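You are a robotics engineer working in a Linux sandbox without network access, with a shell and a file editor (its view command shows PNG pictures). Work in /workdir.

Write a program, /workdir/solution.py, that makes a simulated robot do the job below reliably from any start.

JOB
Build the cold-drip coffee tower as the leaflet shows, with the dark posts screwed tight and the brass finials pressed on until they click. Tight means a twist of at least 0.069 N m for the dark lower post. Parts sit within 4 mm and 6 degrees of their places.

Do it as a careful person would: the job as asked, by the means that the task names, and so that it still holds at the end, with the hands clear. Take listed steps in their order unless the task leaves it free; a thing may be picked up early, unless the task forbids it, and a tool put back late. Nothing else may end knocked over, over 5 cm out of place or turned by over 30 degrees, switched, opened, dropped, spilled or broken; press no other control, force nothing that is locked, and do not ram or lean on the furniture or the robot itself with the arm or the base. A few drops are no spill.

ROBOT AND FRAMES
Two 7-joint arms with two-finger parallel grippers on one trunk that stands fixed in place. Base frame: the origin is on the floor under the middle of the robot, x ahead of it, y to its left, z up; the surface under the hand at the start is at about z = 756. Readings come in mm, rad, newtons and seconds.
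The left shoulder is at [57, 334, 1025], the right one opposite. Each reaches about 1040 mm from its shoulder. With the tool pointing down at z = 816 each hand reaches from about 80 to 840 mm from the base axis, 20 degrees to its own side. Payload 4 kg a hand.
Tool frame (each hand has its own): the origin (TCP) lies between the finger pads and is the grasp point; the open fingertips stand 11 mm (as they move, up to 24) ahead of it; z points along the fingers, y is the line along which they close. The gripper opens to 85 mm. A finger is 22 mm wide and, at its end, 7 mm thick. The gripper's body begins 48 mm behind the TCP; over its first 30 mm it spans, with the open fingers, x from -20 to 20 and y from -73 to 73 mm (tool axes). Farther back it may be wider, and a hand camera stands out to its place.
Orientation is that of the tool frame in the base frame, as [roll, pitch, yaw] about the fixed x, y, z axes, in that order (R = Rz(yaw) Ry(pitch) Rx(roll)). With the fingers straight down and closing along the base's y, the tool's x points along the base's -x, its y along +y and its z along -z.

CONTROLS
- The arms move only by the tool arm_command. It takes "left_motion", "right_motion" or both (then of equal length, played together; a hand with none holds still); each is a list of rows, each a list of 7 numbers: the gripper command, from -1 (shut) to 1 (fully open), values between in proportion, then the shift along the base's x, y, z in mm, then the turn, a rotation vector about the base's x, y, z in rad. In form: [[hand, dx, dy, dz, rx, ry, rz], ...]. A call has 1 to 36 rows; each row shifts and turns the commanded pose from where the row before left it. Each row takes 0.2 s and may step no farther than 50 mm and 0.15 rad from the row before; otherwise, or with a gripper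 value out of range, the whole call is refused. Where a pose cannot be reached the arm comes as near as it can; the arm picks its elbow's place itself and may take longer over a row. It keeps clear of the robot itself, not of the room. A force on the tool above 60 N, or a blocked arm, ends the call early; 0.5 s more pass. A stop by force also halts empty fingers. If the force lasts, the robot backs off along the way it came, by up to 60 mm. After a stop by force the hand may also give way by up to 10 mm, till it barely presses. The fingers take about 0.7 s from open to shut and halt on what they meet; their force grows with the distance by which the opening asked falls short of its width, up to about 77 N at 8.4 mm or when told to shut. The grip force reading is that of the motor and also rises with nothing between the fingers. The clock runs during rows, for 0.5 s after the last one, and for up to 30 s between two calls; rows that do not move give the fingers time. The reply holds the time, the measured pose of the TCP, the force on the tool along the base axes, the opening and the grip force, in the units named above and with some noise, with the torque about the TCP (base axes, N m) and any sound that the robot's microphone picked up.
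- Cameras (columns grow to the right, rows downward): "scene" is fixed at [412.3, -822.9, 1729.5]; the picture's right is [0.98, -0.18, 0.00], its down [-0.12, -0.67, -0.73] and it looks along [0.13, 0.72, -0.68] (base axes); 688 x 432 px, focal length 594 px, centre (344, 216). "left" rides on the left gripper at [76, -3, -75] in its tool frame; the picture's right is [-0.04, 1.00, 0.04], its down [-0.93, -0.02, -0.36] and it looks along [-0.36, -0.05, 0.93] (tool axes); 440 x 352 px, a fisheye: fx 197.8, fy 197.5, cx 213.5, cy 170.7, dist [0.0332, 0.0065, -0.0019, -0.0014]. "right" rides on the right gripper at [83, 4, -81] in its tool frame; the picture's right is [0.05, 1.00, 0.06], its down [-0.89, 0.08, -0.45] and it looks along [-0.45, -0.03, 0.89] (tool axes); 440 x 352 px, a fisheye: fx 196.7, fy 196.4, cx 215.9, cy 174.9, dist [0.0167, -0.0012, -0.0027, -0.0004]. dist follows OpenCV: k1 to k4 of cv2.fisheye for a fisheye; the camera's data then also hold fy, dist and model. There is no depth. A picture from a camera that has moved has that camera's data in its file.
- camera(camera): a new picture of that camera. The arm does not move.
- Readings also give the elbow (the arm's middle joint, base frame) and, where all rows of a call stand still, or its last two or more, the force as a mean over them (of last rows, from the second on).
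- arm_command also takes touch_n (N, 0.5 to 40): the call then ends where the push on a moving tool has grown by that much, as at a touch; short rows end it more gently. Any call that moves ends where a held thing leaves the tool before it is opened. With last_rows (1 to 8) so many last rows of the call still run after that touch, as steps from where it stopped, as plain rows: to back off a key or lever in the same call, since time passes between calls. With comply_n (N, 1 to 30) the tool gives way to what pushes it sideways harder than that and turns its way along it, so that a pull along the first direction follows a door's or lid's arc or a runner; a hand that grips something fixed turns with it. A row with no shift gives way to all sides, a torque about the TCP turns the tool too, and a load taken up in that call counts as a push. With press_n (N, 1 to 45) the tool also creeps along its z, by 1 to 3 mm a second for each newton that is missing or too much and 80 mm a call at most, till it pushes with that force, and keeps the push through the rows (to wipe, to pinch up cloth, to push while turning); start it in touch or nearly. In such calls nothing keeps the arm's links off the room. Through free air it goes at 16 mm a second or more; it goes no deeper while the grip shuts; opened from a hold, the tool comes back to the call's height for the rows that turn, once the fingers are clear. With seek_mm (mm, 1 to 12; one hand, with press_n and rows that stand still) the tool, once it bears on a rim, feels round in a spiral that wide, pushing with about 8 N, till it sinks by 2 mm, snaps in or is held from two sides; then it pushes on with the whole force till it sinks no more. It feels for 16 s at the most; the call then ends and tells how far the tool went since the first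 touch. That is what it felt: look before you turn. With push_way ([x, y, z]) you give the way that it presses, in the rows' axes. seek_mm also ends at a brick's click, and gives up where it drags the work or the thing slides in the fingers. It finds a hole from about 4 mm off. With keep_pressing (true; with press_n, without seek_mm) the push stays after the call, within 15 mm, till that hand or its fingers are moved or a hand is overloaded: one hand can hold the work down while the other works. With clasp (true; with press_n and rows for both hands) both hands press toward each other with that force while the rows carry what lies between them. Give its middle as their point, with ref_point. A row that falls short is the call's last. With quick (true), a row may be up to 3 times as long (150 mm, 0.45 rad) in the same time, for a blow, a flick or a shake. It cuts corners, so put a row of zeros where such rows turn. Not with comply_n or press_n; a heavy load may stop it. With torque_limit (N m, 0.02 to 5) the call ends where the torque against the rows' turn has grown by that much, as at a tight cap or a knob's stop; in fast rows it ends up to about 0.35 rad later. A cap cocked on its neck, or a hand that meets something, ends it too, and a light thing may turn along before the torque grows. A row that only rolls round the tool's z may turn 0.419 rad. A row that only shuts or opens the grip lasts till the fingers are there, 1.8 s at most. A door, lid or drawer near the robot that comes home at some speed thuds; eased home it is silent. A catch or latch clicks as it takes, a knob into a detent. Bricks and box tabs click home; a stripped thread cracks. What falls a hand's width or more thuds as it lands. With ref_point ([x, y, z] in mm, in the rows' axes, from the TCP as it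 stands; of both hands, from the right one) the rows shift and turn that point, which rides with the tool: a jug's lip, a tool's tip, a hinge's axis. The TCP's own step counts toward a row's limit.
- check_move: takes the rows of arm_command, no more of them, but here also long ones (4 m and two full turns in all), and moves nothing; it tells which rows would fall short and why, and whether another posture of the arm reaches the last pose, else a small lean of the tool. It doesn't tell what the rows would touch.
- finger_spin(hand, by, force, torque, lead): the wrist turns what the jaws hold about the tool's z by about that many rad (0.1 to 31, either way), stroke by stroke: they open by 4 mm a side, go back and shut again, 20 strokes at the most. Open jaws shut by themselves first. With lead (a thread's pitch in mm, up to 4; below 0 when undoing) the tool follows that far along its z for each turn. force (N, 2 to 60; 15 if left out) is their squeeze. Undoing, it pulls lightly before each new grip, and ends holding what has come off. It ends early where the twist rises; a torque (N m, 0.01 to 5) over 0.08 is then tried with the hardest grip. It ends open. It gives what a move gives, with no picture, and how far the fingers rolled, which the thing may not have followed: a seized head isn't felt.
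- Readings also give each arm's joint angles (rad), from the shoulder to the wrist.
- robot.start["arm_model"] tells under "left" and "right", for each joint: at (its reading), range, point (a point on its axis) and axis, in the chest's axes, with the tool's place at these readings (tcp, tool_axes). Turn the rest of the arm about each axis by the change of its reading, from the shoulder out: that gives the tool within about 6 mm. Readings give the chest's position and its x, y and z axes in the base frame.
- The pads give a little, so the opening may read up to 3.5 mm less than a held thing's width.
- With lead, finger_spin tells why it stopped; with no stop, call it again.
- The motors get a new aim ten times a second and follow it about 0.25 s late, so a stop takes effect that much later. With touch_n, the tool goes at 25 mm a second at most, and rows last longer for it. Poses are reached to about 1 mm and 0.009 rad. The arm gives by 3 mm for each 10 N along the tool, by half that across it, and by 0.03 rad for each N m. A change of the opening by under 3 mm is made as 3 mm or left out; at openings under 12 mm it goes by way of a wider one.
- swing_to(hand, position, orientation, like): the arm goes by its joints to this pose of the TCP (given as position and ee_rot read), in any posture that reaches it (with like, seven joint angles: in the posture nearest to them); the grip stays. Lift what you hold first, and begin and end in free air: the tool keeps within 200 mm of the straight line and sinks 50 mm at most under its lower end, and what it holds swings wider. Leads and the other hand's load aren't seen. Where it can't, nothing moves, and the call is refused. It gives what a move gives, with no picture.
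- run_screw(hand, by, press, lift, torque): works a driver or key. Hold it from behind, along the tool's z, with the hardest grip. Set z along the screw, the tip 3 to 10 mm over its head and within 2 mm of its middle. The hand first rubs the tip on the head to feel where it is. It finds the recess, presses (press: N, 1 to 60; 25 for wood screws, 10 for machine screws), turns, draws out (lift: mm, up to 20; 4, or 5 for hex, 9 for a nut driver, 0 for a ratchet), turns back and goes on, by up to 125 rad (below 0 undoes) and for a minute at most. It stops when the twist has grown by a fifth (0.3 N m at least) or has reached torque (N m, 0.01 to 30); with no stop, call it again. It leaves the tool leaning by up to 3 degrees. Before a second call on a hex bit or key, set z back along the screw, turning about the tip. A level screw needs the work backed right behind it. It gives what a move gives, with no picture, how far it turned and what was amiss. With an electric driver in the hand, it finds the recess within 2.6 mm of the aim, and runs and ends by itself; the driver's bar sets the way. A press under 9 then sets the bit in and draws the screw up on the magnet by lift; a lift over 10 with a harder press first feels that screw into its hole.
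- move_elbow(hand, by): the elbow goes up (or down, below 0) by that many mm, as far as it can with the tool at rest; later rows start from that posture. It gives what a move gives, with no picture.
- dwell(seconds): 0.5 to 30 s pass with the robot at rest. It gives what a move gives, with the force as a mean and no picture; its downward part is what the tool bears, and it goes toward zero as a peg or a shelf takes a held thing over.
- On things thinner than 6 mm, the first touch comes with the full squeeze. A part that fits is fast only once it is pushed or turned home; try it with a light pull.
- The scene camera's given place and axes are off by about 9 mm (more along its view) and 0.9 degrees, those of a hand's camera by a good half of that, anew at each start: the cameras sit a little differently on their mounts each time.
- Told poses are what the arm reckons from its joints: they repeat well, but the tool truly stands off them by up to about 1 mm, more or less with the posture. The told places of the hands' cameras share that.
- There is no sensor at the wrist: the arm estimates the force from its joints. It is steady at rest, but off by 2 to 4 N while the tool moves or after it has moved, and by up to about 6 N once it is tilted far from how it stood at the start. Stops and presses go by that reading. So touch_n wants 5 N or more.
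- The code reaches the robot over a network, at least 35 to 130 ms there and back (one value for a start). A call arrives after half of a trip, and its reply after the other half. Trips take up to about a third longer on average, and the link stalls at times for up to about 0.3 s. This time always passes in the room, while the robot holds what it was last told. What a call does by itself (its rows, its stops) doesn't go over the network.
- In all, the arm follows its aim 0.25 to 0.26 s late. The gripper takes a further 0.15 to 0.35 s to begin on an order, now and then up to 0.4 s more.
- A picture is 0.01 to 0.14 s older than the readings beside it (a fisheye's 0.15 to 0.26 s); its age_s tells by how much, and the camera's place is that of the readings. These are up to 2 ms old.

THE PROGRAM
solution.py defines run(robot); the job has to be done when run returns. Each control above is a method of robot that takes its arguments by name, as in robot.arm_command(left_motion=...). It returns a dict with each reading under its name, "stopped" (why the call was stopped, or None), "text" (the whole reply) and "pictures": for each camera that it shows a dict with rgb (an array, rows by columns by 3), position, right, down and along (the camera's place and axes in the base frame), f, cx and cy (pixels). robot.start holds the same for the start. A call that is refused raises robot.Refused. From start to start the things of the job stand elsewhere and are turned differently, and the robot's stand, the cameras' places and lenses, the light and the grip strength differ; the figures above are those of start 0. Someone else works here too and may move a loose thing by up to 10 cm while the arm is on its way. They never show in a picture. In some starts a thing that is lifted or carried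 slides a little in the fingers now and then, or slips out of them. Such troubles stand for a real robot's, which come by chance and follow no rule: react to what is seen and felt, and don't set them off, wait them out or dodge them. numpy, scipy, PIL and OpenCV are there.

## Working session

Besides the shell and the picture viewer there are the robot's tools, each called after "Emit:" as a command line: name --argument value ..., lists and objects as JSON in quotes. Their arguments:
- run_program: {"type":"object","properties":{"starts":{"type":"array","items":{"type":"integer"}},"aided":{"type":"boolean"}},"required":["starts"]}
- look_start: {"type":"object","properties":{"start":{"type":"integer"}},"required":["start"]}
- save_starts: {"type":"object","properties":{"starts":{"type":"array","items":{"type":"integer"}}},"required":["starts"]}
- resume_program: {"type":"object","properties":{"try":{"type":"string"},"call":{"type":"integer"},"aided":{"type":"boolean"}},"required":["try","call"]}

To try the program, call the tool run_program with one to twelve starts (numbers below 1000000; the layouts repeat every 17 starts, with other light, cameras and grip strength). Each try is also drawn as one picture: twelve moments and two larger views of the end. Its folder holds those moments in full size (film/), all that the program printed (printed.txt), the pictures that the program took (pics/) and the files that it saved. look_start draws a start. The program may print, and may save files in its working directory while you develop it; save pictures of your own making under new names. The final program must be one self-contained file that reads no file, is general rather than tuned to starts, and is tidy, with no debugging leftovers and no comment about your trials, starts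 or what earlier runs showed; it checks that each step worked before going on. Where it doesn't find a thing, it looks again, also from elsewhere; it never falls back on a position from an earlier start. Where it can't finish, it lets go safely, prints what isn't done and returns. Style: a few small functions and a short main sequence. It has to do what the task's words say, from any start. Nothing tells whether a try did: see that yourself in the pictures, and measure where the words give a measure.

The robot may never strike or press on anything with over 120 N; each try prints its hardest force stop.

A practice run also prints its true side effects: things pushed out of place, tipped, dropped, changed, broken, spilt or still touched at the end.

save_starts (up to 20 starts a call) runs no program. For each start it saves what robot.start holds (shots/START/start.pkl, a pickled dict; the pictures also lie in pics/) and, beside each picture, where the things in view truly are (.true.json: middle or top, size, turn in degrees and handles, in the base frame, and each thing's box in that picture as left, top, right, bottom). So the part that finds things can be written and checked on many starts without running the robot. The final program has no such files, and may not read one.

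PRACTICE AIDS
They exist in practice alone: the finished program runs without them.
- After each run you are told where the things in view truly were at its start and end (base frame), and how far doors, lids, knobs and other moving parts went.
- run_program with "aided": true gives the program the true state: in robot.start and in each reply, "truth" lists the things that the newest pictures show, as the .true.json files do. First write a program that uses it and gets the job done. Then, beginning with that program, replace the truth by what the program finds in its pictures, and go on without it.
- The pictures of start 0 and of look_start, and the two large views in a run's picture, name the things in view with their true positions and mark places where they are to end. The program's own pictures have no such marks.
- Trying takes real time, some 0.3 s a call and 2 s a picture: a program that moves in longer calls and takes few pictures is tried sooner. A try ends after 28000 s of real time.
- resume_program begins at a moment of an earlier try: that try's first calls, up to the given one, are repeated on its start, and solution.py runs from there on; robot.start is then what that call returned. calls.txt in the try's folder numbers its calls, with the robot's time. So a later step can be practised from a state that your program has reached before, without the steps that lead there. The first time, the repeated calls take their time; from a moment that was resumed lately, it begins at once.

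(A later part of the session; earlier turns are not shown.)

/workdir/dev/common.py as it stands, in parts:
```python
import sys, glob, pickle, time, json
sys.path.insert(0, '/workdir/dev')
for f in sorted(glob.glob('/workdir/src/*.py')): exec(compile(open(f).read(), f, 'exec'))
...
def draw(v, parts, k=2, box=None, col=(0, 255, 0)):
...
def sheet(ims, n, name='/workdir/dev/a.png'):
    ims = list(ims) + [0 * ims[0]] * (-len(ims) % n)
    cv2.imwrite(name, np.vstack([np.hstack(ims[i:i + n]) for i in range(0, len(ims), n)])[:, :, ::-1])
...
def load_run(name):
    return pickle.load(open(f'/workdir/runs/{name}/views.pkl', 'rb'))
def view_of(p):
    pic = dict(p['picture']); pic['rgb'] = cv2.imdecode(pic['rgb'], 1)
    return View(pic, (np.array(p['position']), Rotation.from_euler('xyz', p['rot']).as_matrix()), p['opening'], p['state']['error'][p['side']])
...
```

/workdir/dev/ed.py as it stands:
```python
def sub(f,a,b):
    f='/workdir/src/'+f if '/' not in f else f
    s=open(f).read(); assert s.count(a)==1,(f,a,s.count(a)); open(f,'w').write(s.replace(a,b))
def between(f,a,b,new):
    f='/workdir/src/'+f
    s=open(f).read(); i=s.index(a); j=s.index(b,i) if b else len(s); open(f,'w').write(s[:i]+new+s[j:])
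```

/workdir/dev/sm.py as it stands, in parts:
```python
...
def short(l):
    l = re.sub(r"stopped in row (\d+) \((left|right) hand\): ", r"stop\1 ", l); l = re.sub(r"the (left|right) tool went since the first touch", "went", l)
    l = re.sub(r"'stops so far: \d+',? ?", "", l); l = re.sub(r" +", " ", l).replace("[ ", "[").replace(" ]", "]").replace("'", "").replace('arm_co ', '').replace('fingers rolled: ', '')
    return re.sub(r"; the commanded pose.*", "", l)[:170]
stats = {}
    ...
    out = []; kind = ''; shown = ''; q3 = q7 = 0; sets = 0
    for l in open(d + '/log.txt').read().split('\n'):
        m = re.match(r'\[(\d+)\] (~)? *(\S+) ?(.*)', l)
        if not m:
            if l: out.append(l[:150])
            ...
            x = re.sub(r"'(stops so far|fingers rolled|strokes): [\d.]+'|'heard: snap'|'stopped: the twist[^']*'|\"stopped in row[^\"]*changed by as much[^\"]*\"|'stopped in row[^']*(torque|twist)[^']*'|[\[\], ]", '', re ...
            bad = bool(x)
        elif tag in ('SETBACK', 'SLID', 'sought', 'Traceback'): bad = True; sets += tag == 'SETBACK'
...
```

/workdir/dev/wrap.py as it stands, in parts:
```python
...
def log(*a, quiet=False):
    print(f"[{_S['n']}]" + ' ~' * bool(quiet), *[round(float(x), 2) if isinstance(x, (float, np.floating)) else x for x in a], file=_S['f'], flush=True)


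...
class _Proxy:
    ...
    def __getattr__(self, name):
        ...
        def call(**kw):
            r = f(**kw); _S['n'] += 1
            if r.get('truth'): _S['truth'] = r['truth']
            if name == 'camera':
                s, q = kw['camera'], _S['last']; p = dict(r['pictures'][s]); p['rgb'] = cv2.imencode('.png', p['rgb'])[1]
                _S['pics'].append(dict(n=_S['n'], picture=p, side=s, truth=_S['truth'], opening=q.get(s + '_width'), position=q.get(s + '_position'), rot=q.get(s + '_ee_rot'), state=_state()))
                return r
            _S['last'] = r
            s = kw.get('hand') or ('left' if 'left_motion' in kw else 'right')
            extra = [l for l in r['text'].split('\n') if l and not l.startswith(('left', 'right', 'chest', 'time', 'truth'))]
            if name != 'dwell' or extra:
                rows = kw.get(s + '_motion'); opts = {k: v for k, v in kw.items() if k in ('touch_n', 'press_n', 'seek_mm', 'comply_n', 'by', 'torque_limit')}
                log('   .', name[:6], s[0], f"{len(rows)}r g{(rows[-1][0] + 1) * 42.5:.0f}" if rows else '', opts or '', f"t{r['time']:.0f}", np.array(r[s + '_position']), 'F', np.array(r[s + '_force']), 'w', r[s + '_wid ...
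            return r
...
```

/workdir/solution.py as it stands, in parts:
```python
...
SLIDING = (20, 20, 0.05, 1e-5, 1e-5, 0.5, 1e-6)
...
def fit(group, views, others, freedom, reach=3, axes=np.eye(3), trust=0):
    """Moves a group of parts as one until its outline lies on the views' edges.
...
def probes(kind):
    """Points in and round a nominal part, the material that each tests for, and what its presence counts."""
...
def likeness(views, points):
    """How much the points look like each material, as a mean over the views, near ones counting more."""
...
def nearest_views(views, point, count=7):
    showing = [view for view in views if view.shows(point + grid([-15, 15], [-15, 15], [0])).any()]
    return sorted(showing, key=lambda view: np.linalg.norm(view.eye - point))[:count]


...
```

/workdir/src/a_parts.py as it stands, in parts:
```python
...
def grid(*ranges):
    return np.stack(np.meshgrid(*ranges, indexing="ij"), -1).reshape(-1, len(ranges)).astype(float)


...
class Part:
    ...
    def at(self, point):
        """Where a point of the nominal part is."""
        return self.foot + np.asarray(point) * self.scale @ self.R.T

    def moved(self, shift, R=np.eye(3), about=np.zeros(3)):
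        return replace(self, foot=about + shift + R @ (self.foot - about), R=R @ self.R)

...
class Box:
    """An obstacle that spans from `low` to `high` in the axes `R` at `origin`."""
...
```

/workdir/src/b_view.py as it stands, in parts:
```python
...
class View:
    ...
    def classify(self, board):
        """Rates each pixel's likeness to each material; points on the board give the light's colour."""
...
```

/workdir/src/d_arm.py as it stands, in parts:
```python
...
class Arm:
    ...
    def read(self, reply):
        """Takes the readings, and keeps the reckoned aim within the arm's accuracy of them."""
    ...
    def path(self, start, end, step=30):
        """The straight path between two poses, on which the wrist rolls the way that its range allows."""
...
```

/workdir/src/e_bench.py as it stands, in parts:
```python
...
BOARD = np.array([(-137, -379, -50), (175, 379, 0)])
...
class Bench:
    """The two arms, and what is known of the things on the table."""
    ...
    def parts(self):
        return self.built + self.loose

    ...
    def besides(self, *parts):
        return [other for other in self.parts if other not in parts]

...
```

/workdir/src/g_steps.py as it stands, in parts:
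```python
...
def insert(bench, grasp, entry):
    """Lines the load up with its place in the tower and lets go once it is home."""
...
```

```bash
cd /workdir
python dev/sm.py 017 1 2 3 4 5 10 12 | cut -c1-900
```

```text
## 1 q3 1.24 q7 3.06 setbacks 10 
  <dark post left 0.11 t0>|[142] revisit pale post [-0.7 -0.1 0.] 0.33 T[0.3 0.3 -0.4]|
  <carafe left 0.3 t0>|[193] load [0.5 0. -2.3] [0. 3.9 -0.1] 0.39 T[-0.3 0.6 -7.1]|[193] SLID T[-0.9 0.5 -9.4]|[195] gap [0.8 0.7 10.7]|[196] . l 3r g36 {press_n: 10, seek_mm: 4} t885 [560. 215.5 879.] F [-0.3 1. 6.6] w 42.0 57.6 q3 0.12 q7 -0.35 tz -0.02 [went: [0.1, 0.0, -0.4]]|[196] sought [1.4 0.6 10.6]|[197] . l 3r g36 {press_n: 10, seek_mm: 4} t902 [560. 215.1 878.7] F [2.6 0.7 8.3] w 42.0 57.7 q3 0.11 q7 -0.33 tz -0.18 [went: [-0.1, -0.4, -0.3]]|[197] sought [1.4 0.2 10.3]|[198] . l 3r g36 {press_n: 22, seek_mm: 4} t918 [559.8 214.4 878.7] F [0.9 0. 5.] w 42.0 57.6 q3 0.11 q7 -0.34 tz 0.01 [went: [-0.2, -0.5, -0.1]]|[198] sought [1.2 -0.5 10.3]|[200] load [1.3 -0.1 3.3] [0. -0.2 -0.1] 0.45 T[-0.2 1. -10.7]t2|[200] SLID T[-1.1 0.6 -7.3]t2|[202] gap [-0.4 0. 7.]|[203] . l 3r g36 {press_n: 10, seek_mm: 4} t940 [558.3 214.7 878.1] F [1.6 -0.6 7.2] w 42.0 57.6 q3 0.1 q7 -0.34 tz -0.17
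  <shelf left 0.43 t0>|[286] gap [-0. 0.2 33.5]|[287] . l 3r g50 {press_n: 10, seek_mm: 4} t1169 [534.4 264.1 911.5] F [0.1 4.6 6.3] w 57.6 59.3 q3 -0.2 q7 -0.56 tz 0.05 [went: [-4.1, 6.5, 0.0]]|[287] sought [-4. 6.6 -0.2]|[295] tower [-1. -0.4 0.] -0.94 0.16 T[-5.1 6. -0.4]|[295] SETBACK the tower does not look as it should|[304] tower [-1.1 -0.1 0.] -1.32 0.16 T[-5. 5.7 -0.4]|[304] SETBACK the tower does not look as it should|[313] tower [-1.2 -0. 0.] -0.97 0.16 T[-4.9 5.6 -0.4]|[313] SETBACK the tower does not look as it should|[322] tower [-1.3 -0.1 0.] -1.16 0.17 T[-4.9 5.7 -0.4]|[322] SETBACK the tower does not look as it should|[331] tower [-1. -0.4 0.] -0.81 0.16 T[-5.1 6. -0.4]
## 2 q3 1.42 q7 3.06 setbacks 1 
  <dark post right 0.12 t0>|[64] SLID T[0.6 2.3 -1.3]|[66] gap [-0.3 -1.2 2.6]|
  <carafe left 0.44 t15>|[194] SLID T[-0.1 -0.4 -0.6]|[196] gap [0.6 -1.1 2.7]|
  <funnel right 1.52 t15>|[219] SLID T[-2.4 2.4 4.1]|[221] gap [1. -0.2 6.4]|[222] . r 3r g42 {press_n: 10, seek_mm: 4} t957 [620. -28.4 881.5] F [0.2 1.3 1.7] w 48.3 35.2 q3 -0.57 q7 1.28 tz 0.0 [went: [0.8, -2.1, -10.4], stop3 it sank and bears |[222] sought [1.2 -2.4 -3.6]|
  <shelf left 0.45 t0>|[254] gap [0.3 -0. 34.3]|[255] . l 3r g50 {press_n: 10, seek_mm: 4} t1034 [594.6 3.9 904.2] F [0.7 2.1 1.] w 57.5 57.4 q3 -0.06 q7 -1.27 tz 0.16 [went: [0.2, 0.1, -34.6], stop3 it sank and bears |[255] sought [0.8 0.5 -0.]|
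  <chamber right 0.18 t15>|[272] seen [-0.4 -0.3 -0.] 0.03 T?|[272] SETBACK it is not where it was|[286] revisit chamber [0.2 -1. 11.1] 0.0 T?|[286] found chamber [734. -156.2 800.3] 0.0 0.62 T[1. 0.2 0.8]|
  <finial right 3.0 t0>|[454] load [-0. 0.1 -1.] [0. 0.1 -0.] 0.25 T?|
  <finial right 3.48 t30>|[492] SLID T[1. 3.7 0.8]|[494] gap [0.2 0.1 7.4]|[495] . r 3r g12 {press_n: 10, seek_mm: 4} t1597 [606.1 19.3 1038.3] F [-1.5 1.4 -0.2] w 19.1 59.3 q3 -0.04 q7 -1.83 tz -0.03 [went: [2.1, -5.4, -9.1], heard: snap, stop3|[495] sought [2. -5.3 -1.7]
## 3 q3 1.58 q7 2.97 setbacks 0 
  <funnel right 0.84 t0>|[225] SLID T[-0.5 1.6 2.7]
## 4 q3 2.28 q7 2.91 setbacks 1 
  <dark post left 0.33 t15>|[109] SLID T[-1.8 -0.4 0.2]t1|
  <chamber left 0.7 t30>|[278] gap [0.5 -0.1 3.4]|
  <pale post left 0.2 t15>|[320] seen [-0.5 0.2 -0.] 0.35 T[-0.2 0.3 -0.1]|
  <finial right 3.1 t30>|[419] SETBACK the arm fell short
## 5 q3 1.55 q7 2.8 setbacks 0 [50] found funnel [669.9 -215. 767.7] 21.37 0.62 T[2.1 0. -0.7]t23|[56] revisit finial [0.3 -0.5 -0.] 0.4 T[0.7 -0.2 -0.7]|
  <funnel right 1.3 t15>|[220] load [0.3 0.4 0.4] [0. -0.6 0.5] 0.57 T[0.9 -0. -1.2]t23|
  <shelf left 0.31 t0>|[257] gap [0.6 0.4 3.9]|[258] . l 3r g54 {press_n: 10, seek_mm: 4} t945 [540.3 87.6 912.2] F [3.8 3.8 5.9] w 61.1 39.5 q3 -1.02 q7 0.29 tz -0.1 [went: [2.3, 1.5, -4.4]]|[258] sought [3. 1.7 -0.7]|
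  <chamber right 0.15 t0>|[298] revisit pale post [4.6 1.7 14.6] 0.2 T[4.6 0. -14.9]|[298] revisit pale post [-0. -0.4 11.8] 0.15 T[7.8 2.4 -12.2]|[298] found pale post [461.2 -197.7 827.2] 0.0 0.48 T[0.8 -0.3 -0.4]|[298] found pale post [450.2 -165.5 827.2] 0.0 0.48 T[0.8 0.5 -0.4]|
  <filter right 1.85 t0>|[325] revisit pale post [5.7 1.5 0.6] 0.2 T[4.2 1.2 -1.]|[325] found pale post [445.9 -111. 827.2] 0.0 0.55 T[1.1 -0. -0.4]|
  <pale post left 0.2 t0>|[333] SLID T[1.1 0.5 -3.6]|[335] gap [0. -0.4 34.2]|[336] . l 3r g10 {press_n: 10, seek_mm: 4} t1145 [461.8 141.1 1033.3] F [-1.1 -2.5 0.2] w 17.6 29.9 q3 -0.64 q7 0.53 tz 0.02 [went: [1.0, 5.2, -10.0], stop3 it sank and b|[336] sought [1. 4.8 24.2]|[337] . l 3r g10 {press_n: 10, seek_mm: 4} t1152 [463.5 137.9 1026.9] F [1. -2.3 1.7] w 17.3 30.0 q3 -0.63 q7 0.51 tz 0.14 [went: [1.6, -3.1, -6.5], stop3 it sank and bea|[337] sought [2.7 1.6 17.8]|[338] . l 3r g10 {press_n: 22, seek_mm: 4} t1159 [462.4 135.3 1012.7] F [0.3 -2.1 2.3] w 17.3 30.4 q3 -0.61 q7 0.48 tz 0.16 [went: [-1.3, -2.3, -13.6], stop3 it sank and |[338] sought [1.6 -1. 3.6]|
  <shelf left 0.44 t0>|[422] tower [0.1 0.3 0.] -0.57 0.44 T[1.9 -0.5 -0.5]|
  <finial left 3.02 t30>|[532] tower [-0.2 -0. 0.] 0.29 0.56 T[2.5 -0.4 -0.6]|
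  <globe left 0.25 t15>|[556] tower [-0. 0.6 0.] -0.12 0.54 T[2.5 -1. -0.6]|
  <lid right 0.96 t15>|[581] tower [0.1 0.2 0.] -0.01 0.59 T[2.4 -1.2 -0.6]
## 10 q3 1.94 q7 2.54 setbacks 0 
  <dark post right 0.17 t0>|[108] SLID T?|
  <filter right 1.99 t15>|[310] placed [1.5 -1.2 0.4] [-1.8 -2.] 4.24 0.61 T[0.4 1.3 0.3]|
  <shelf right 0.5 t0>|[396] load [-0.1 0.2 3.7] [-0.2 -0.3 -0.6] 0.53 T[0. 1.3 -4.1]t1|[396] SLID T[0.1 1.5 -0.4]t1|
  <finial right 2.99 t0>|[459] SLID T?|[461] gap [0.2 0.1 2.4]|
  <finial right 3.46 t30>|[493] load [-0.3 0.1 0.2] [0. 0.1 -0.1] 0.2 T[0.3 1.5 -0.7]|[496] SLID T[1.4 3.8 -1.3]|[498] gap [-0.4 0.3 9.7]|[499] . r 3r g12 {press_n: 10, seek_mm: 4} t1471 [605.8 -87.1 1059.1] F [2.7 3.7 1.3] w 19.7 59.9 q3 0.48 q7 -1.68 tz 0.1 [went: [-0.2, -4.4, -8.2], stop3 it sank and bea|[499] sought [-0.7 -4. 1.7]
## 12 q3 1.09 q7 2.94 setbacks 8 
  <shelf left 0.31 t0>|[270] SETBACK no hand can get at it|[285] SETBACK no hand can get at it|[299] SETBACK no hand can get at it|[314] SETBACK no hand can get at it|[328] SETBACK no hand can get at it|[342] SETBACK no hand can get at it
{'seen': [0.03, 0.38, 0.5], 'load': [0.2, 0.3, 0.48], 'seat': [0.48, 0.55, 0.66], 'tower': [0.44, 0.5, 0.62], 'placed': [0.41, 0.46, 0.59]}
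```

```bash
cd /workdir && python - <<'E'
import sys; sys.path.insert(0,'/workdir/dev')
from ed import *
sub('/workdir/dev/sm.py',"bad = bool(x)","bad = bool(x) and ('seek_mm' not in rest or 'thud' in rest or 'above' in rest)")
sub('/workdir/dev/sm.py','''    return re.sub(r"; the commanded''','''    l = re.sub(r" q3 \\S+ q7 \\S+ tz \\S+", "", l); l = re.sub(r"(\\d)\\.(?=[ \\]])", r"\\1", l).replace('SETBACK', '!!')
    return re.sub(r"; the commanded''')
E
python dev/sm.py 017 6 7 8 11 16 | cut -c1-1300
```

```text
## 6 q3 1.36 q7 2.99 setbacks 3 
  <dark post left 0.09 t0>|[75] placed [-0.9 1.1 -3.6] [0.8 0.2] 4.46 0.45 T[-0.2 0.2 -0.1]|
  <filter right 2.17 t15>|[301] load [-0.2 0.2 1.7] [-0.1 -0.2 -1] 0.56 T[-0 -0.1 -4.1]|[304] gap [0.7 0.3 4.6]|[305] sought [1.2 -0.3 3.5]|[306] sought [1.4 -0.7 2.3]|[314] placed [3 -1 0.6] [-1 -2.1] 5.13 0.69 T[1.7 -0.3 0.3]|
  <shelf left 0.41 t0>|[402] load [-0.6 -0 4.4] [-0.1 -0.2 -0.2] 0.49 T[1.3 0.3 -4.9]t1|[402] SLID T[1 -0.2 -0.6]t1|
  <finial left 3.24 t30>|[495] . l 22r g13 t1537 [476.4 -102.3 982.6] F [2.6 1.7 0.2] w 12.4 0.1 [heard: thud, stop5 the held thing left the tool|[495] !! stop5 the held thing left the tool|[509] revisit finial [0 0 0] 0 T?|[509] found finial [483.2 -130.5 765.3] 90.0 0.4 T[-0.2 -0.5 0.7]t90|[515] revisit finial [0.4 0.1 -0] 0.39 T[-0.3 -0.8 0.7]t90|
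  <finial left 3.92 t90>|[520] load [1.3 0 -1.6] [-0 0.7 0.3] 0.36 T[0 -0 0.7]t90|[521] . l 11r g13 t1594 [482.3 -131.9 903.1] F [1.1 1.4 1.3] w 9.2 0.0 [stop10 the held thing left the tool|[521] !! stop10 the held thing left the tool|[535] revisit finial [0 0 0] 0 T?|[535] found finial [479.4 -120.9 767.4] 0.0 0.37 T[-2.4 -3.1 -1.4]t90|
  <finial left 5.3 t90>|[546] load [0.6 0.1 -0.7] [-0 0.6 0.4] 0.34 T[-0.1 -0.7 0.7]t90|
  <globe left 0.25 t15>|[580] seen [-0.2 -0.2 0] 0.07 T?|[580] !! it is not where it was|[594] revisit globe [0 0 0] 0 T?|[594] found globe [623.5 416.8 801] 0.0 0.63 T[0.5 0.2 0.3]|
  <lid right 1.49 t30>|[633] load [-1.3 0 2.5] [0 -1.4 0.1] 0.5 T[-1 -0.2 -9]|[633] SLID T[-1.1 -0.3 -6.2]|[635] gap [-0.2 0.1 6.4]|[636] sought [0.1 -0.5 6.3]|[637] sought [0.1 -1.2 6.3]|[638] sought [0.4 -1.1 6]|[640] load [-1.5 0 3.2] [0 -1.8 -0] 0.56 T[-1.2 -0.2 -5.6]|[640] SLID T[-1.4 -0.4 -2.1]|[642] gap [0.6 0 2.6]
## 7 q3 1.71 q7 3.0 setbacks 9 
  <carafe left 0.29 t0>|[191] seen [0.5 -0.3 0] 0.07 T?|[191] !! it is not where it was|[205] revisit carafe [0 0 0] 0 T?|[205] found carafe [512.8 259.8 796.7] 0.0 0.7 T[-0.8 0.2 -0.5]|
  <finial left 3.1 t30>|[502] seen [-0.7 0.7 -0] 0.35 T?|[507] . l 22r g12 t1505 [547.1 -32.6 1067.3] F [1.2 0.8 1.1] w 10.5 0.3 [heard: thud, stop11 the held thing left the tool|[507] !! stop11 the held thing left the tool|[521] revisit finial [0 0 0] 0 T?|[573] !! it was not found|[611] !! there is no free way for the arm|[674] !! it was not found|[715] !! there is no free way for the arm
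## 8 q3 1.39 q7 3.07 setbacks 8 [49] found finial [789.8 -425.1 770.9] 90.0 0.4 T?|
  <dark post right 0.2 t15>|[111] gap [0.9 0 8.9]|[112] sought [-4.7 3 -0.8]|
  <carafe right 0.44 t0>|[196] SLID T[-1.7 0.9 -1.6]|[198] gap [0.6 0.2 3.7]|[199] sought [1.4 -0.1 2.4]|[213] ~ revisit pale post [-1.7 0.3 -3.3] 0.43 T[1 -0.3 3.9]|
  <funnel right 0.87 t0>|[221] SLID T[-1.4 1.6 4.1]|[223] gap [0.2 0.3 -3.4]|
  <shelf left 0.7 t12>|[254] gap [-0.1 0.2 32.9]|[255] sought [-0.3 0.4 0]|
  <chamber right 1.35 t75>|[280] gap [0.7 0.1 2.5]|[289] placed [-0.4 -2.1 1.2] [-2.6 0.6] 4.36 0.55 T[-1.3 -0.1 0.5]|
  <filter right 2.05 t15>|[314] placed [2.3 -0.1 0.4] [-0.1 -2.4] 4.32 0.54 T[0.6 0.9 0.5]t1|
  <pale post right 0.41 t30>|[379] gap [-0.3 0.3 27]|[380] sought [3.1 -9 2.1]|[388] tower [6.5 -0.3 -0] -6.08 0.42 T[0.1 1.2 0.5]|
  <shelf left 0.97 t24>|[427] revisit finial [-17.9 7.2 -0] 0.4 T?|[427] !! no hand can get at it|[442] revisit finial [0.1 0.1 -0] 0.38 T?|[442] !! no hand can get at it|[456] revisit finial [0 0.7 0] 0.36 T?|[456] !! no hand can get at it|[470] revisit finial [-0 -1.1 -0] 0.35 T?|[470] !! no hand can get at it|[484] revisit finial [0.2 0.3 -0] 0.38 T?|[484] !! no hand can get at it|[498] revisit finial [-0.1 0.2 -0] 0.39 T?|[498] !! no hand can get at it|[506] tower [0.1 -0.4 0] -0.01 0.44 T[-1.1 1.4 0.3]|[512] revisit finial [0 -0.5 -0] 0.4 T?
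## 11 q3 2.59 q7 3.06 setbacks 14 
  <dark post right 0.07 t0>|[65] gap [-0.3 -0.2 -4.1]|[84] !! it does not take the thread|[98] revisit dark post [-1.5 1.1 -4.5] 0.23 T?|
  <dark post right 0.19 t0>|[211] . r 12r g9 t855 [487 -208.2 1022.5] F [0.3 0.8 -1.1] w 17.0 41.0 [stops so far: 1, the hardest at 60 N, stop8 the force on the tool passed its limit at 60 N (the re|[211] !! stop8 the force on the tool passed its limit at 60 N (the readings are from after the stop)|[212] . r 5r g9 t856 [486.6 -208.4 1037.8] F [-1.4 1.2 -0.1] w 17.0 42.0 [stops so far: 1, the hardest at 60 N]|[213] . r 13r g9 t860 [396.8 -300.1 900.2] F [-0.4 0 -0.4] w 17.0 41.3 [stops so far: 1, the hardest at 60 N]|[215] . r 3r g9 t861 [396.7 -300 891.8] F [0 2 0.6] w 17.0 41.3 [stops so far: 1, the hardest at 60 N]|[216] . r 17r g9 {touch_n: 7} t864 [397.2 -299.5 875.1] F [-1.9 1.1 1.3] w 17.0 41.7 [stops so far: 1, the hardest at 60 N, "stop15 the force on the tool changed by as mu|[217] . r 1r g29 t866 [397.2 -299.5 875.1] F [-1.3 1.1 0.9] w 29.6 0.1 [stops so far: 1, the hardest at 60 N]|[218] . r 9r g29 t868 [397.1 -300.2 960.1] F [-0.3 1.4 -0.4] w 29.6 0.1 [stops so far: 1, the hardest at 60 N]|[219] . r 9r g29 t871 [528.5 -162.6 961.5] F [-1.4 1.1 -0.4] w 29.6 0.0 [stops so far: 1, the hardest at 60 N]|[221] . r 16r g29 t874 [528.4 -162.9 961.9] F [0.1 0.4 0.9] w 29.6 0.1 [stops so far: 1, the hardest at 60 N]|[223] . r 16r g29 t878 [528.8 -163.2 961.7] F [0.1 1.7 0.3] w 
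  <pale post right 0.17 t0>|[550] . l 28r g85 t1897 [215.6 640.2 1179.8] F [0.4 -0.5 -1.3] w 85.1 0.1 [stops so far: 3, the hardest at 83 N]|[551] . r 18r g29 t1902 [465 -348.3 927.9] F [0.4 2.1 -0.9] w 29.2 0.1 [stops so far: 3, the hardest at 83 N]|[553] . r 13r g29 {touch_n: 8} t1905 [465.1 -348.5 876.3] F [0.3 0.6 0.6] w 29.2 0.1 [stops so far: 3, the hardest at 83 N]|[554] . r 1r g9 t1906 [465.1 -348.5 876.2] F [0.3 0.5 0.6] w 16.6 42.2 [stops so far: 3, the hardest at 83 N]|[556] . r 11r g9 t1909 [464.6 -348.3 1041.6] F [0.8 1.7 -0.5] w 16.6 41.4 [stops so far: 3, the hardest at 83 N]|[557] . r 12r g9 t1912 [410.7 -244.3 900.6] F [0.5 1.4 -0.3] w 16.6 42.2 [stops so far: 3, the hardest at 83 N]|[559] . r 3r g9 t1914 [410.8 -244.5 892.1] F [0.2 1.7 -0.7] w 16.6 42.0 [stops so far: 3, the hardest at 83 N]|[560] . r 16r g9 {touch_n: 7} t1917 [411.2 -244.4 876.1] F [-0.8 1.1 1.5] w 16.6 42.2 [stops so far: 3, the hardest at 83 N, "stop14 the force on the tool changed by as m|[561] . r 1r g29 t1918 [411.2 -244.3 876.1] F [-0.6 1 1.3] w 29.2 0.0 [stops so far: 3, the hardest at 83 N]|[562] . r 9r g29 t1921 [411.3 -244.9 962.6] F [0.2 -0.8 -1] w 29.2 0.0 [stops so far: 3, the hardest at 83 N]|[563] . move_e r {by: 150} t1923 [410.5 -244.3 961.3] F [0.2 1.3 -0.5] w 29.2 0.0 [stops 
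  <pale post right 0.2 t15>|[683] . l 28r g85 t2328 [216.1 641.3 1180.8] F [0.4 0.9 0] w 85.1 0.2 [stops so far: 3, the hardest at 83 N]|[684] . r 18r g29 t2332 [471.4 -316.8 927.2] F [-0.6 1 0.1] w 29.2 0.1 [stops so far: 3, the hardest at 83 N]|[686] . r 13r g29 {touch_n: 8} t2335 [471.3 -318.6 874.8] F [-0.4 0.9 1.5] w 29.2 0.1 [stops so far: 3, the hardest at 83 N]|[687] . r 1r g9 t2337 [471.3 -318.6 874.9] F [-0.5 0.9 1.8] w 16.6 42.9 [stops so far: 3, the hardest at 83 N]|[689] . r 11r g9 t2340 [471.1 -318.8 1041] F [-1 1.4 -0.1] w 16.6 43.0 [stops so far: 3, the hardest at 83 N]|[690] . r 23r g9 t2345 [672.5 -130.9 900.4] F [-0.3 1.4 0.2] w 16.6 43.2 [stops so far: 3, the hardest at 83 N]|[692] . r 3r g9 t2346 [671.8 -130.2 891.1] F [1.2 0.2 0.8] w 16.6 42.6 [stops so far: 3, the hardest at 83 N]|[693] . r 17r g9 {touch_n: 7} t2350 [672.2 -130.4 875] F [-0.7 1 1.2] w 16.6 42.7 [stops so far: 3, the hardest at 83 N, "stop16 the force on the tool changed by as much |[694] . r 1r g29 t2351 [672.2 -130.4 874.9] F [-0.6 1.1 0.9] w 29.2 0.0 [stops so far: 3, the hardest at 83 N]|[695] . r 9r g29 t2354 [671.7 -131 959.9] F [0 1.5 -0.6] w 29.2 0.0 [stops so far: 3, the hardest at 83 N]|[695] !! no hand can bring it to its place|[696] . r 1r g29 t2355 [671.9 -130.9 960] F [0 1.6 -0
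  <dark post right 3.95 t90>|[817] . l 28r g85 t2746 [215.8 641 1180.1] F [-0.2 -1 -0.4] w 85.1 0.0 [stops so far: 3, the hardest at 83 N]|[818] . r 23r g29 t2752 [454.4 -330.7 825.1] F [-0.6 0.1 -0.1] w 29.2 0.1 [stops so far: 3, the hardest at 83 N]|[820] . r 7r g29 {touch_n: 8} t2754 [453.7 -331.2 799.9] F [-0.6 0.8 -0.6] w 29.2 0.0 [stops so far: 3, the hardest at 83 N]|[821] . r 1r g9 t2755 [453.8 -331.2 800.2] F [-0.6 0.8 -0.8] w 16.6 42.2 [stops so far: 3, the hardest at 83 N]|[822] load [-0.1 0.3 -0.2] [0 0.5 -0.2] 0.6 T[0.5 0.3 -0.4]t90|[823] . r 11r g9 t2758 [453.4 -331 966] F [-0.2 1.2 -0.5] w 16.6 42.1 [stops so far: 3, the hardest at 83 N]|[824] . r 20r g9 t2763 [584.1 -196.7 916.9] F [-1.2 4.5 -0.1] w 16.6 41.7 [stops so far: 3, the hardest at 83 N]|[825] SLID T[0.3 1.5 -1]|[826] . r 3r g9 t2764 [585.4 -197 907.4] F [1.1 2.2 5.8] w 16.6 42.2 [stops so far: 3, the hardest at 83 N]|[827] . r 15r g9 {touch_n: 7} t2766 [586.7 -198.2 905.8] F [-1.4 3.6 1.1] w 16.6 42.0 [stops so far: 3, the hardest at 83 N, "stop5 the force on the tool changed by as mu|[827] gap [1.8 -1.9 13.1]|[828] sought [7.7 1.4 0.9]|[829] . r 1r g29 t2776 [593.7 -196.4 893.5] F [-1.9 3.6 1.6] w 29.6 0.1 [stops so far: 3, the hardest at 83 N]|[830] . r 11r g29 t2778 [593.9 -196.1 1043.4] F [-0.6 3.5 
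  <dark post right 0.2 t0>|[870] . r 11r g29 t2972 [396.9 -299.8 943.8] F [-0.7 -0.1 0.2] w 29.2 0.0 [stops so far: 3, the hardest at 83 N]|[872] . r 17r g29 {touch_n: 8} t2976 [397 -299.7 876.5] F [-0.4 -0.8 -0.1] w 29.2 0.0 [stops so far: 3, the hardest at 83 N]|[873] . r 1r g9 t2977 [397 -299.7 876.6] F [-0.4 -0.8 -0.3] w 16.6 41.0 [stops so far: 3, the hardest at 83 N]|[875] . r 11r g9 t2980 [397 -300.2 1042.2] F [-0.1 0.5 -0.8] w 16.6 41.2 [stops so far: 3, the hardest at 83 N]|[876] . r 21r g9 t2985 [486.6 -182.2 925.2] F [0.7 0.6 0] w 16.6 41.6 [stops so far: 3, the hardest at 83 N]|[878] . r 3r g9 t2986 [486.1 -182.7 914.3] F [-0.8 1.4 0.4] w 16.6 41.4 [stops so far: 3, the hardest at 83 N]|[879] . r 14r g9 {touch_n: 7} t2988 [487.2 -181.2 914] F [-1.1 1 0.5] w 16.6 41.5 [stops so far: 3, the hardest at 83 N, "stop5 the force on the tool changed by as much a|[879] gap [1.1 1.1 12.4]|[880] sought [-0.4 0 -1.1]|[881] . r 1r g29 t3003 [485.8 -182.3 900.6] F [-0.8 0.8 -1.1] w 29.2 0.0 [stops so far: 3, the hardest at 83 N]|[882] . r 8r g29 t3005 [485.5 -182.4 980.8] F [-0.6 1.7 -1.2] w 29.2 0.0 [stops so far: 3, the hardest at 83 N]|[883] . r 8r g29 t3007 [537.7 -145.6 984.1] F [0.7 0.5 0.3] w 29.2 0.1 [stops so far: 3, the hardest at 83 N]|[885] . r 16r g29 t3011 [538 -145.9
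  <dark post right 0.42 t30>|[920] . r 13r g29 t3190 [589.7 -210 938.6] F [0.5 1 0.2] w 29.2 0.1 [stops so far: 3, the hardest at 83 N]|[921] seen [0.6 1.3 -0] 0.07 T?
## 16 q3 1.35 q7 3.06 setbacks 5 
  <dark post right 0.25 t0>|[108] SLID T[0.9 -2.5 2]|
  <funnel right 0.79 t0>|[222] SLID T[0.5 0.6 -3.9]|[224] gap [1.1 -0.6 4.1]|[225] sought [1.5 -0.6 3.7]|[226] sought [1.4 -1 3.4]|
  <shelf left 0.41 t0>|[257] gap [0.1 0.5 34.1]|[258] sought [-0.5 0.8 -0.2]|
  <finial left 6.78 t90>|[427] load [1.2 0.1 -1.1] [0 0.7 -0.3] 0.35 T[0.3 -0.1 0.2]t94|[430] load [-0.4 0.1 0.2] [0 1 0.3] 0.4 T[0.2 0.4 -0.2]t4|[452] !! it did not click|[482] !! it did not click|[512] !! it did not click|
  <finial right 2.79 t0>|[581] !! it did not click|[611] !! it did not click
{'seen': [0.07, 0.07, 0.49], 'load': [0.27, 0.31, 0.48], 'seat': [0.5, 0.5, 0.66], 'tower': [0.42, 0.47, 0.61], 'placed': [0.41, 0.42, 0.56]}
```

```bash
cd /workdir
python - <<'E'
import sys; sys.path.insert(0,'/workdir/dev')
from ed import *
sub('/workdir/dev/wrap.py',"'time', 'truth'))]","'time', 'truth', 'stops so far'))]")
sub('/workdir/dev/sm.py',"""    for l in open(d + '/log.txt').read().split('\\n'):
""","""    for l in re.sub(r"'stops so far[^']*',? ?", '', open(d + '/log.txt').read()).split('\\n'):
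""")
E
grep -v "\]    \." runs/017_start11/log.txt | grep -v "] ~" | sed -n 1,22p | sed -E 's/ +/ /g' | cut -c1-120; cd dev; cat > show.py <<'E'
# show.py run n,n,.. [kind|x,y,z] [zoom] [half]: pictures with the model drawn in
from common import *
ims = []; ns = list(map(int, sys.argv[2].split(','))); at = sys.argv[3] if sys.argv[3:] else None; k = float(sys.argv[4]) if sys.argv[4:] else 1; h = int(sys.argv[5]) if sys.argv[5:] else 170
for p in load_run(sys.argv[1]):
    if p['n'] in ns:
        v = view_of(p); S = p['state']; parts = [Part(**d) for d in S['built'] + S['loose']]
        if S['load'][p['side']]: parts.append(Part(**S['load'][p['side']]).moved(*v.tool))
        c = None if not at or at == '-' else np.array(eval(at), float) if ',' in at else [q for q in parts if q.kind == at][-1].middle
        ims.append(draw(v, parts, k, None if c is None else (c, h)))
sheet(ims, min(3, len(ims)))
E
python show.py 017_start11 63,70,72 base 1.5
```

```text
[48] found finial [ 305.8 -513.1 771.5] 0.0 0.47 T[-0.8 0.1 -0.9]
[55] == dark post right 0.07 tilt 0.0 [ 467.9 -418.2 771.3] [ 486.9 -209.6 796.3]
[57] seen [-0.5 0.7 0. ] 0.4 T?
[60] load [ 0.9 0.1 -1.8] [ 0.1 1.1 -0.1] 0.4 T?
[63] load [ 0.2 0.5 -0.7] [-0.1 -0. 0.1] 0.38 T?
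[63] seat [-0.1 -0.3 -0. ] -0.02 0.71 T[-0.7 0.7 -0.2]
[65] gap [-0.3 -0.2 -4.1]
[73] tower [ 0. 0.1 -0. ] 0.55 0.67 T[-0.7 0.3 -0.2]
[73] placed [-0. -0.4 -2.8] [-0.3 -0.2] 2.99 0.55 T?
[84] SETBACK it does not take the thread
[92] tower [-0.1 0.1 -0. ] -0.76 0.73 T[-0.6 0.1 -0.2]
[98] revisit dark post [-1.5 1.1 -4.5] 0.23 T?
[203] == dark post right 0.19 tilt 0.0 [ 396.8 -299.9 771.2] [ 486.6 -209.2 796.3]
[206] seen [-0.4 -0.2 0. ] 0.57 T[-0.4 0. -0.2]
[209] load [-1.3 0.3 1.2] [ 0.3 0.8 -0.2] 0.49 T[-0.3 0.1 -0.2]
[211] SETBACK stopped in row 8 (right hand): the force on the tool passed its limit at 60 N (the readings are from after
[214] load [ 1. 0.3 -1.6] [-0.1 -0.2 0. ] 0.53 T[-0.8 0.2 0.2]
[216] gap [ 0.5 0.3 -0.5]
[224] tower [-0. -0. -0.] 0.2 0.68 T[-0.6 0.2 -0.2]
[230] found dark post [ 359.5 -375.5 863.2] 0.0 0.48 T?
[236] revisit dark post [ 0.8 -0.7 0. ] 0.03 T?
[285] == dark post right 0.19 tilt 0.0 [ 397.3 -299.8 771.2] [ 486.8 -209.4 796.3]
```

View /workdir/dev/a.png

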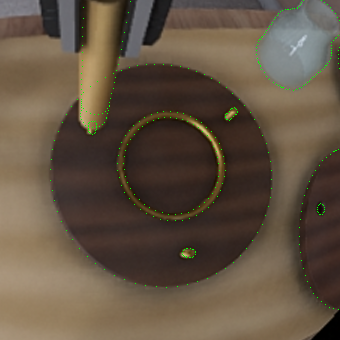

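```bash
cd /workdir/dev && cat >> common.py <<'E'
def log(*a, quiet=False):
    if not quiet: print(*[round(float(x), 2) if isinstance(x, (float, np.floating)) else x for x in a])
def truth_error(p): return ''
class Rb: pass
def bench_at(name, n, P=None):
    """bench state at the first picture with call number >= n; also all records"""
    P = P or load_run(name); p = [p for p in P if p['n'] >= n and p['state']['built']][0]; S = p['state']; first = [p for p in P if p['state']['built']][0]['state']
    r = Rb(); r.start = pickle.load(open(f"/workdir/shots/{int(name.split('start')[1]) % 17}/start.pkl", 'rb'))
    B = Bench(r); B.home = Part(**first['built'][0]); B.table = S['table']; B.built = [Part(**d) for d in S['built']]; B.loose = [Part(**d) for d in S['loose']]
    B.risers = [d['foot'] for d in first['loose'] if d['kind'] == 'shelf']
    for f in S['fixed']: b = Box.__new__(Box); b.__dict__ = f; B.fixed.append(b)
    for q in P: q['state']['error'] = S['error']
    return B, P
def views_in(B, P, a, b):
    V = [view_of(p) for p in P if a <= p['n'] <= b]
    for v in V: v.classify(B.home.at(grid(*np.linspace(*BOARD, 30)[1:-1, :2].T, [0])))
    return V
def survey_views(B, P, board=False):
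    V = views_in(B, P, 0, max(p['n'] for p in P if not p['state']['built']))
    if not board:
        for v in V: v.classify(grid(np.arange(450, 720, 15), np.arange(-300, 350, 15), [765]))
    return V
E
cat > t7.py <<'E'
from common import *
def both(part, V, B):
    out = []
    for kind in ('dark post', 'pale post'):
        views = nearest_views(V, part.middle)
        (q,), sup = fit([replace(part, kind=kind)], views, B.besides(part), SLIDING, 3.5)
        pts, m, c = probes(kind); out += [sup, likeness(views, q.at(pts))[np.arange(len(pts)), m] @ c]
    return np.array(out)
for name in sys.argv[1:]:
    B, P = bench_at(name, 0)
    for board in (0, 1):
        V = survey_views(B, P, board); R = {}
        for p in B.loose:
            if 'post' in p.kind: R.setdefault(p.kind, []).append(both(p, V, B))
        d, p = np.array(R['dark post']), np.array(R['pale post'])
        print(name[9:], board, 'dark: own', d[:, :2].min(0), 'rival', d[:, 2:].max(0), 'pale: own', p[:, 2:].min(0), 'rival', p[:, :2].max(0))
E
python t7.py 017_start{11,1,5,8,16}; python show.py 017_start11 50,52,54 - 1
```

```text
11 0 dark: own [0.58 0.31] rival [0.71 0.53] pale: own [0.57 0.35] rival [0.74 0.37]
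11 1 dark: own [0.58 0.31] rival [0.71 0.45] pale: own [0.57 0.4 ] rival [0.74 0.39]
1 0 dark: own [0.62 0.51] rival [0.63 0.21] pale: own [0.53 0.57] rival [0.51 0.26]
1 1 dark: own [0.62 0.55] rival [0.63 0.24] pale: own [0.53 0.69] rival [0.51 0.26]
5 0 dark: own [0.62 0.65] rival [0.6  0.38] pale: own [0.52 0.64] rival [0.45 0.2 ]
5 1 dark: own [0.62 0.65] rival [0.6  0.37] pale: own [0.52 0.64] rival [0.45 0.2 ]
8 0 dark: own [0.59 0.51] rival [0.62 0.19] pale: own [0.52 0.62] rival [0.48 0.22]
8 1 dark: own [0.59 0.51] rival [0.62 0.18] pale: own [0.52 0.63] rival [0.48 0.22]
16 0 dark: own [0.68 0.52] rival [0.67 0.24] pale: own [0.55 0.64] rival [0.5  0.19]
16 1 dark: own [0.68 0.51] rival [0.67 0.22] pale: own [0.55 0.64] rival [0.5  0.18]Traceback (most recent call last):
  File "/workdir/dev/show.py", line 10, in <module>
    sheet(ims, min(3, len(ims)))
    ~~~~~^^^^^^^^^^^^^^^^^^^^^^^
  File "/workdir/dev/common.py", line 25, in sheet
    ims = list(ims) + [0 * ims[0]] * (-len(ims) % n)
                           ~~~^^^
IndexError: list index out of range
```

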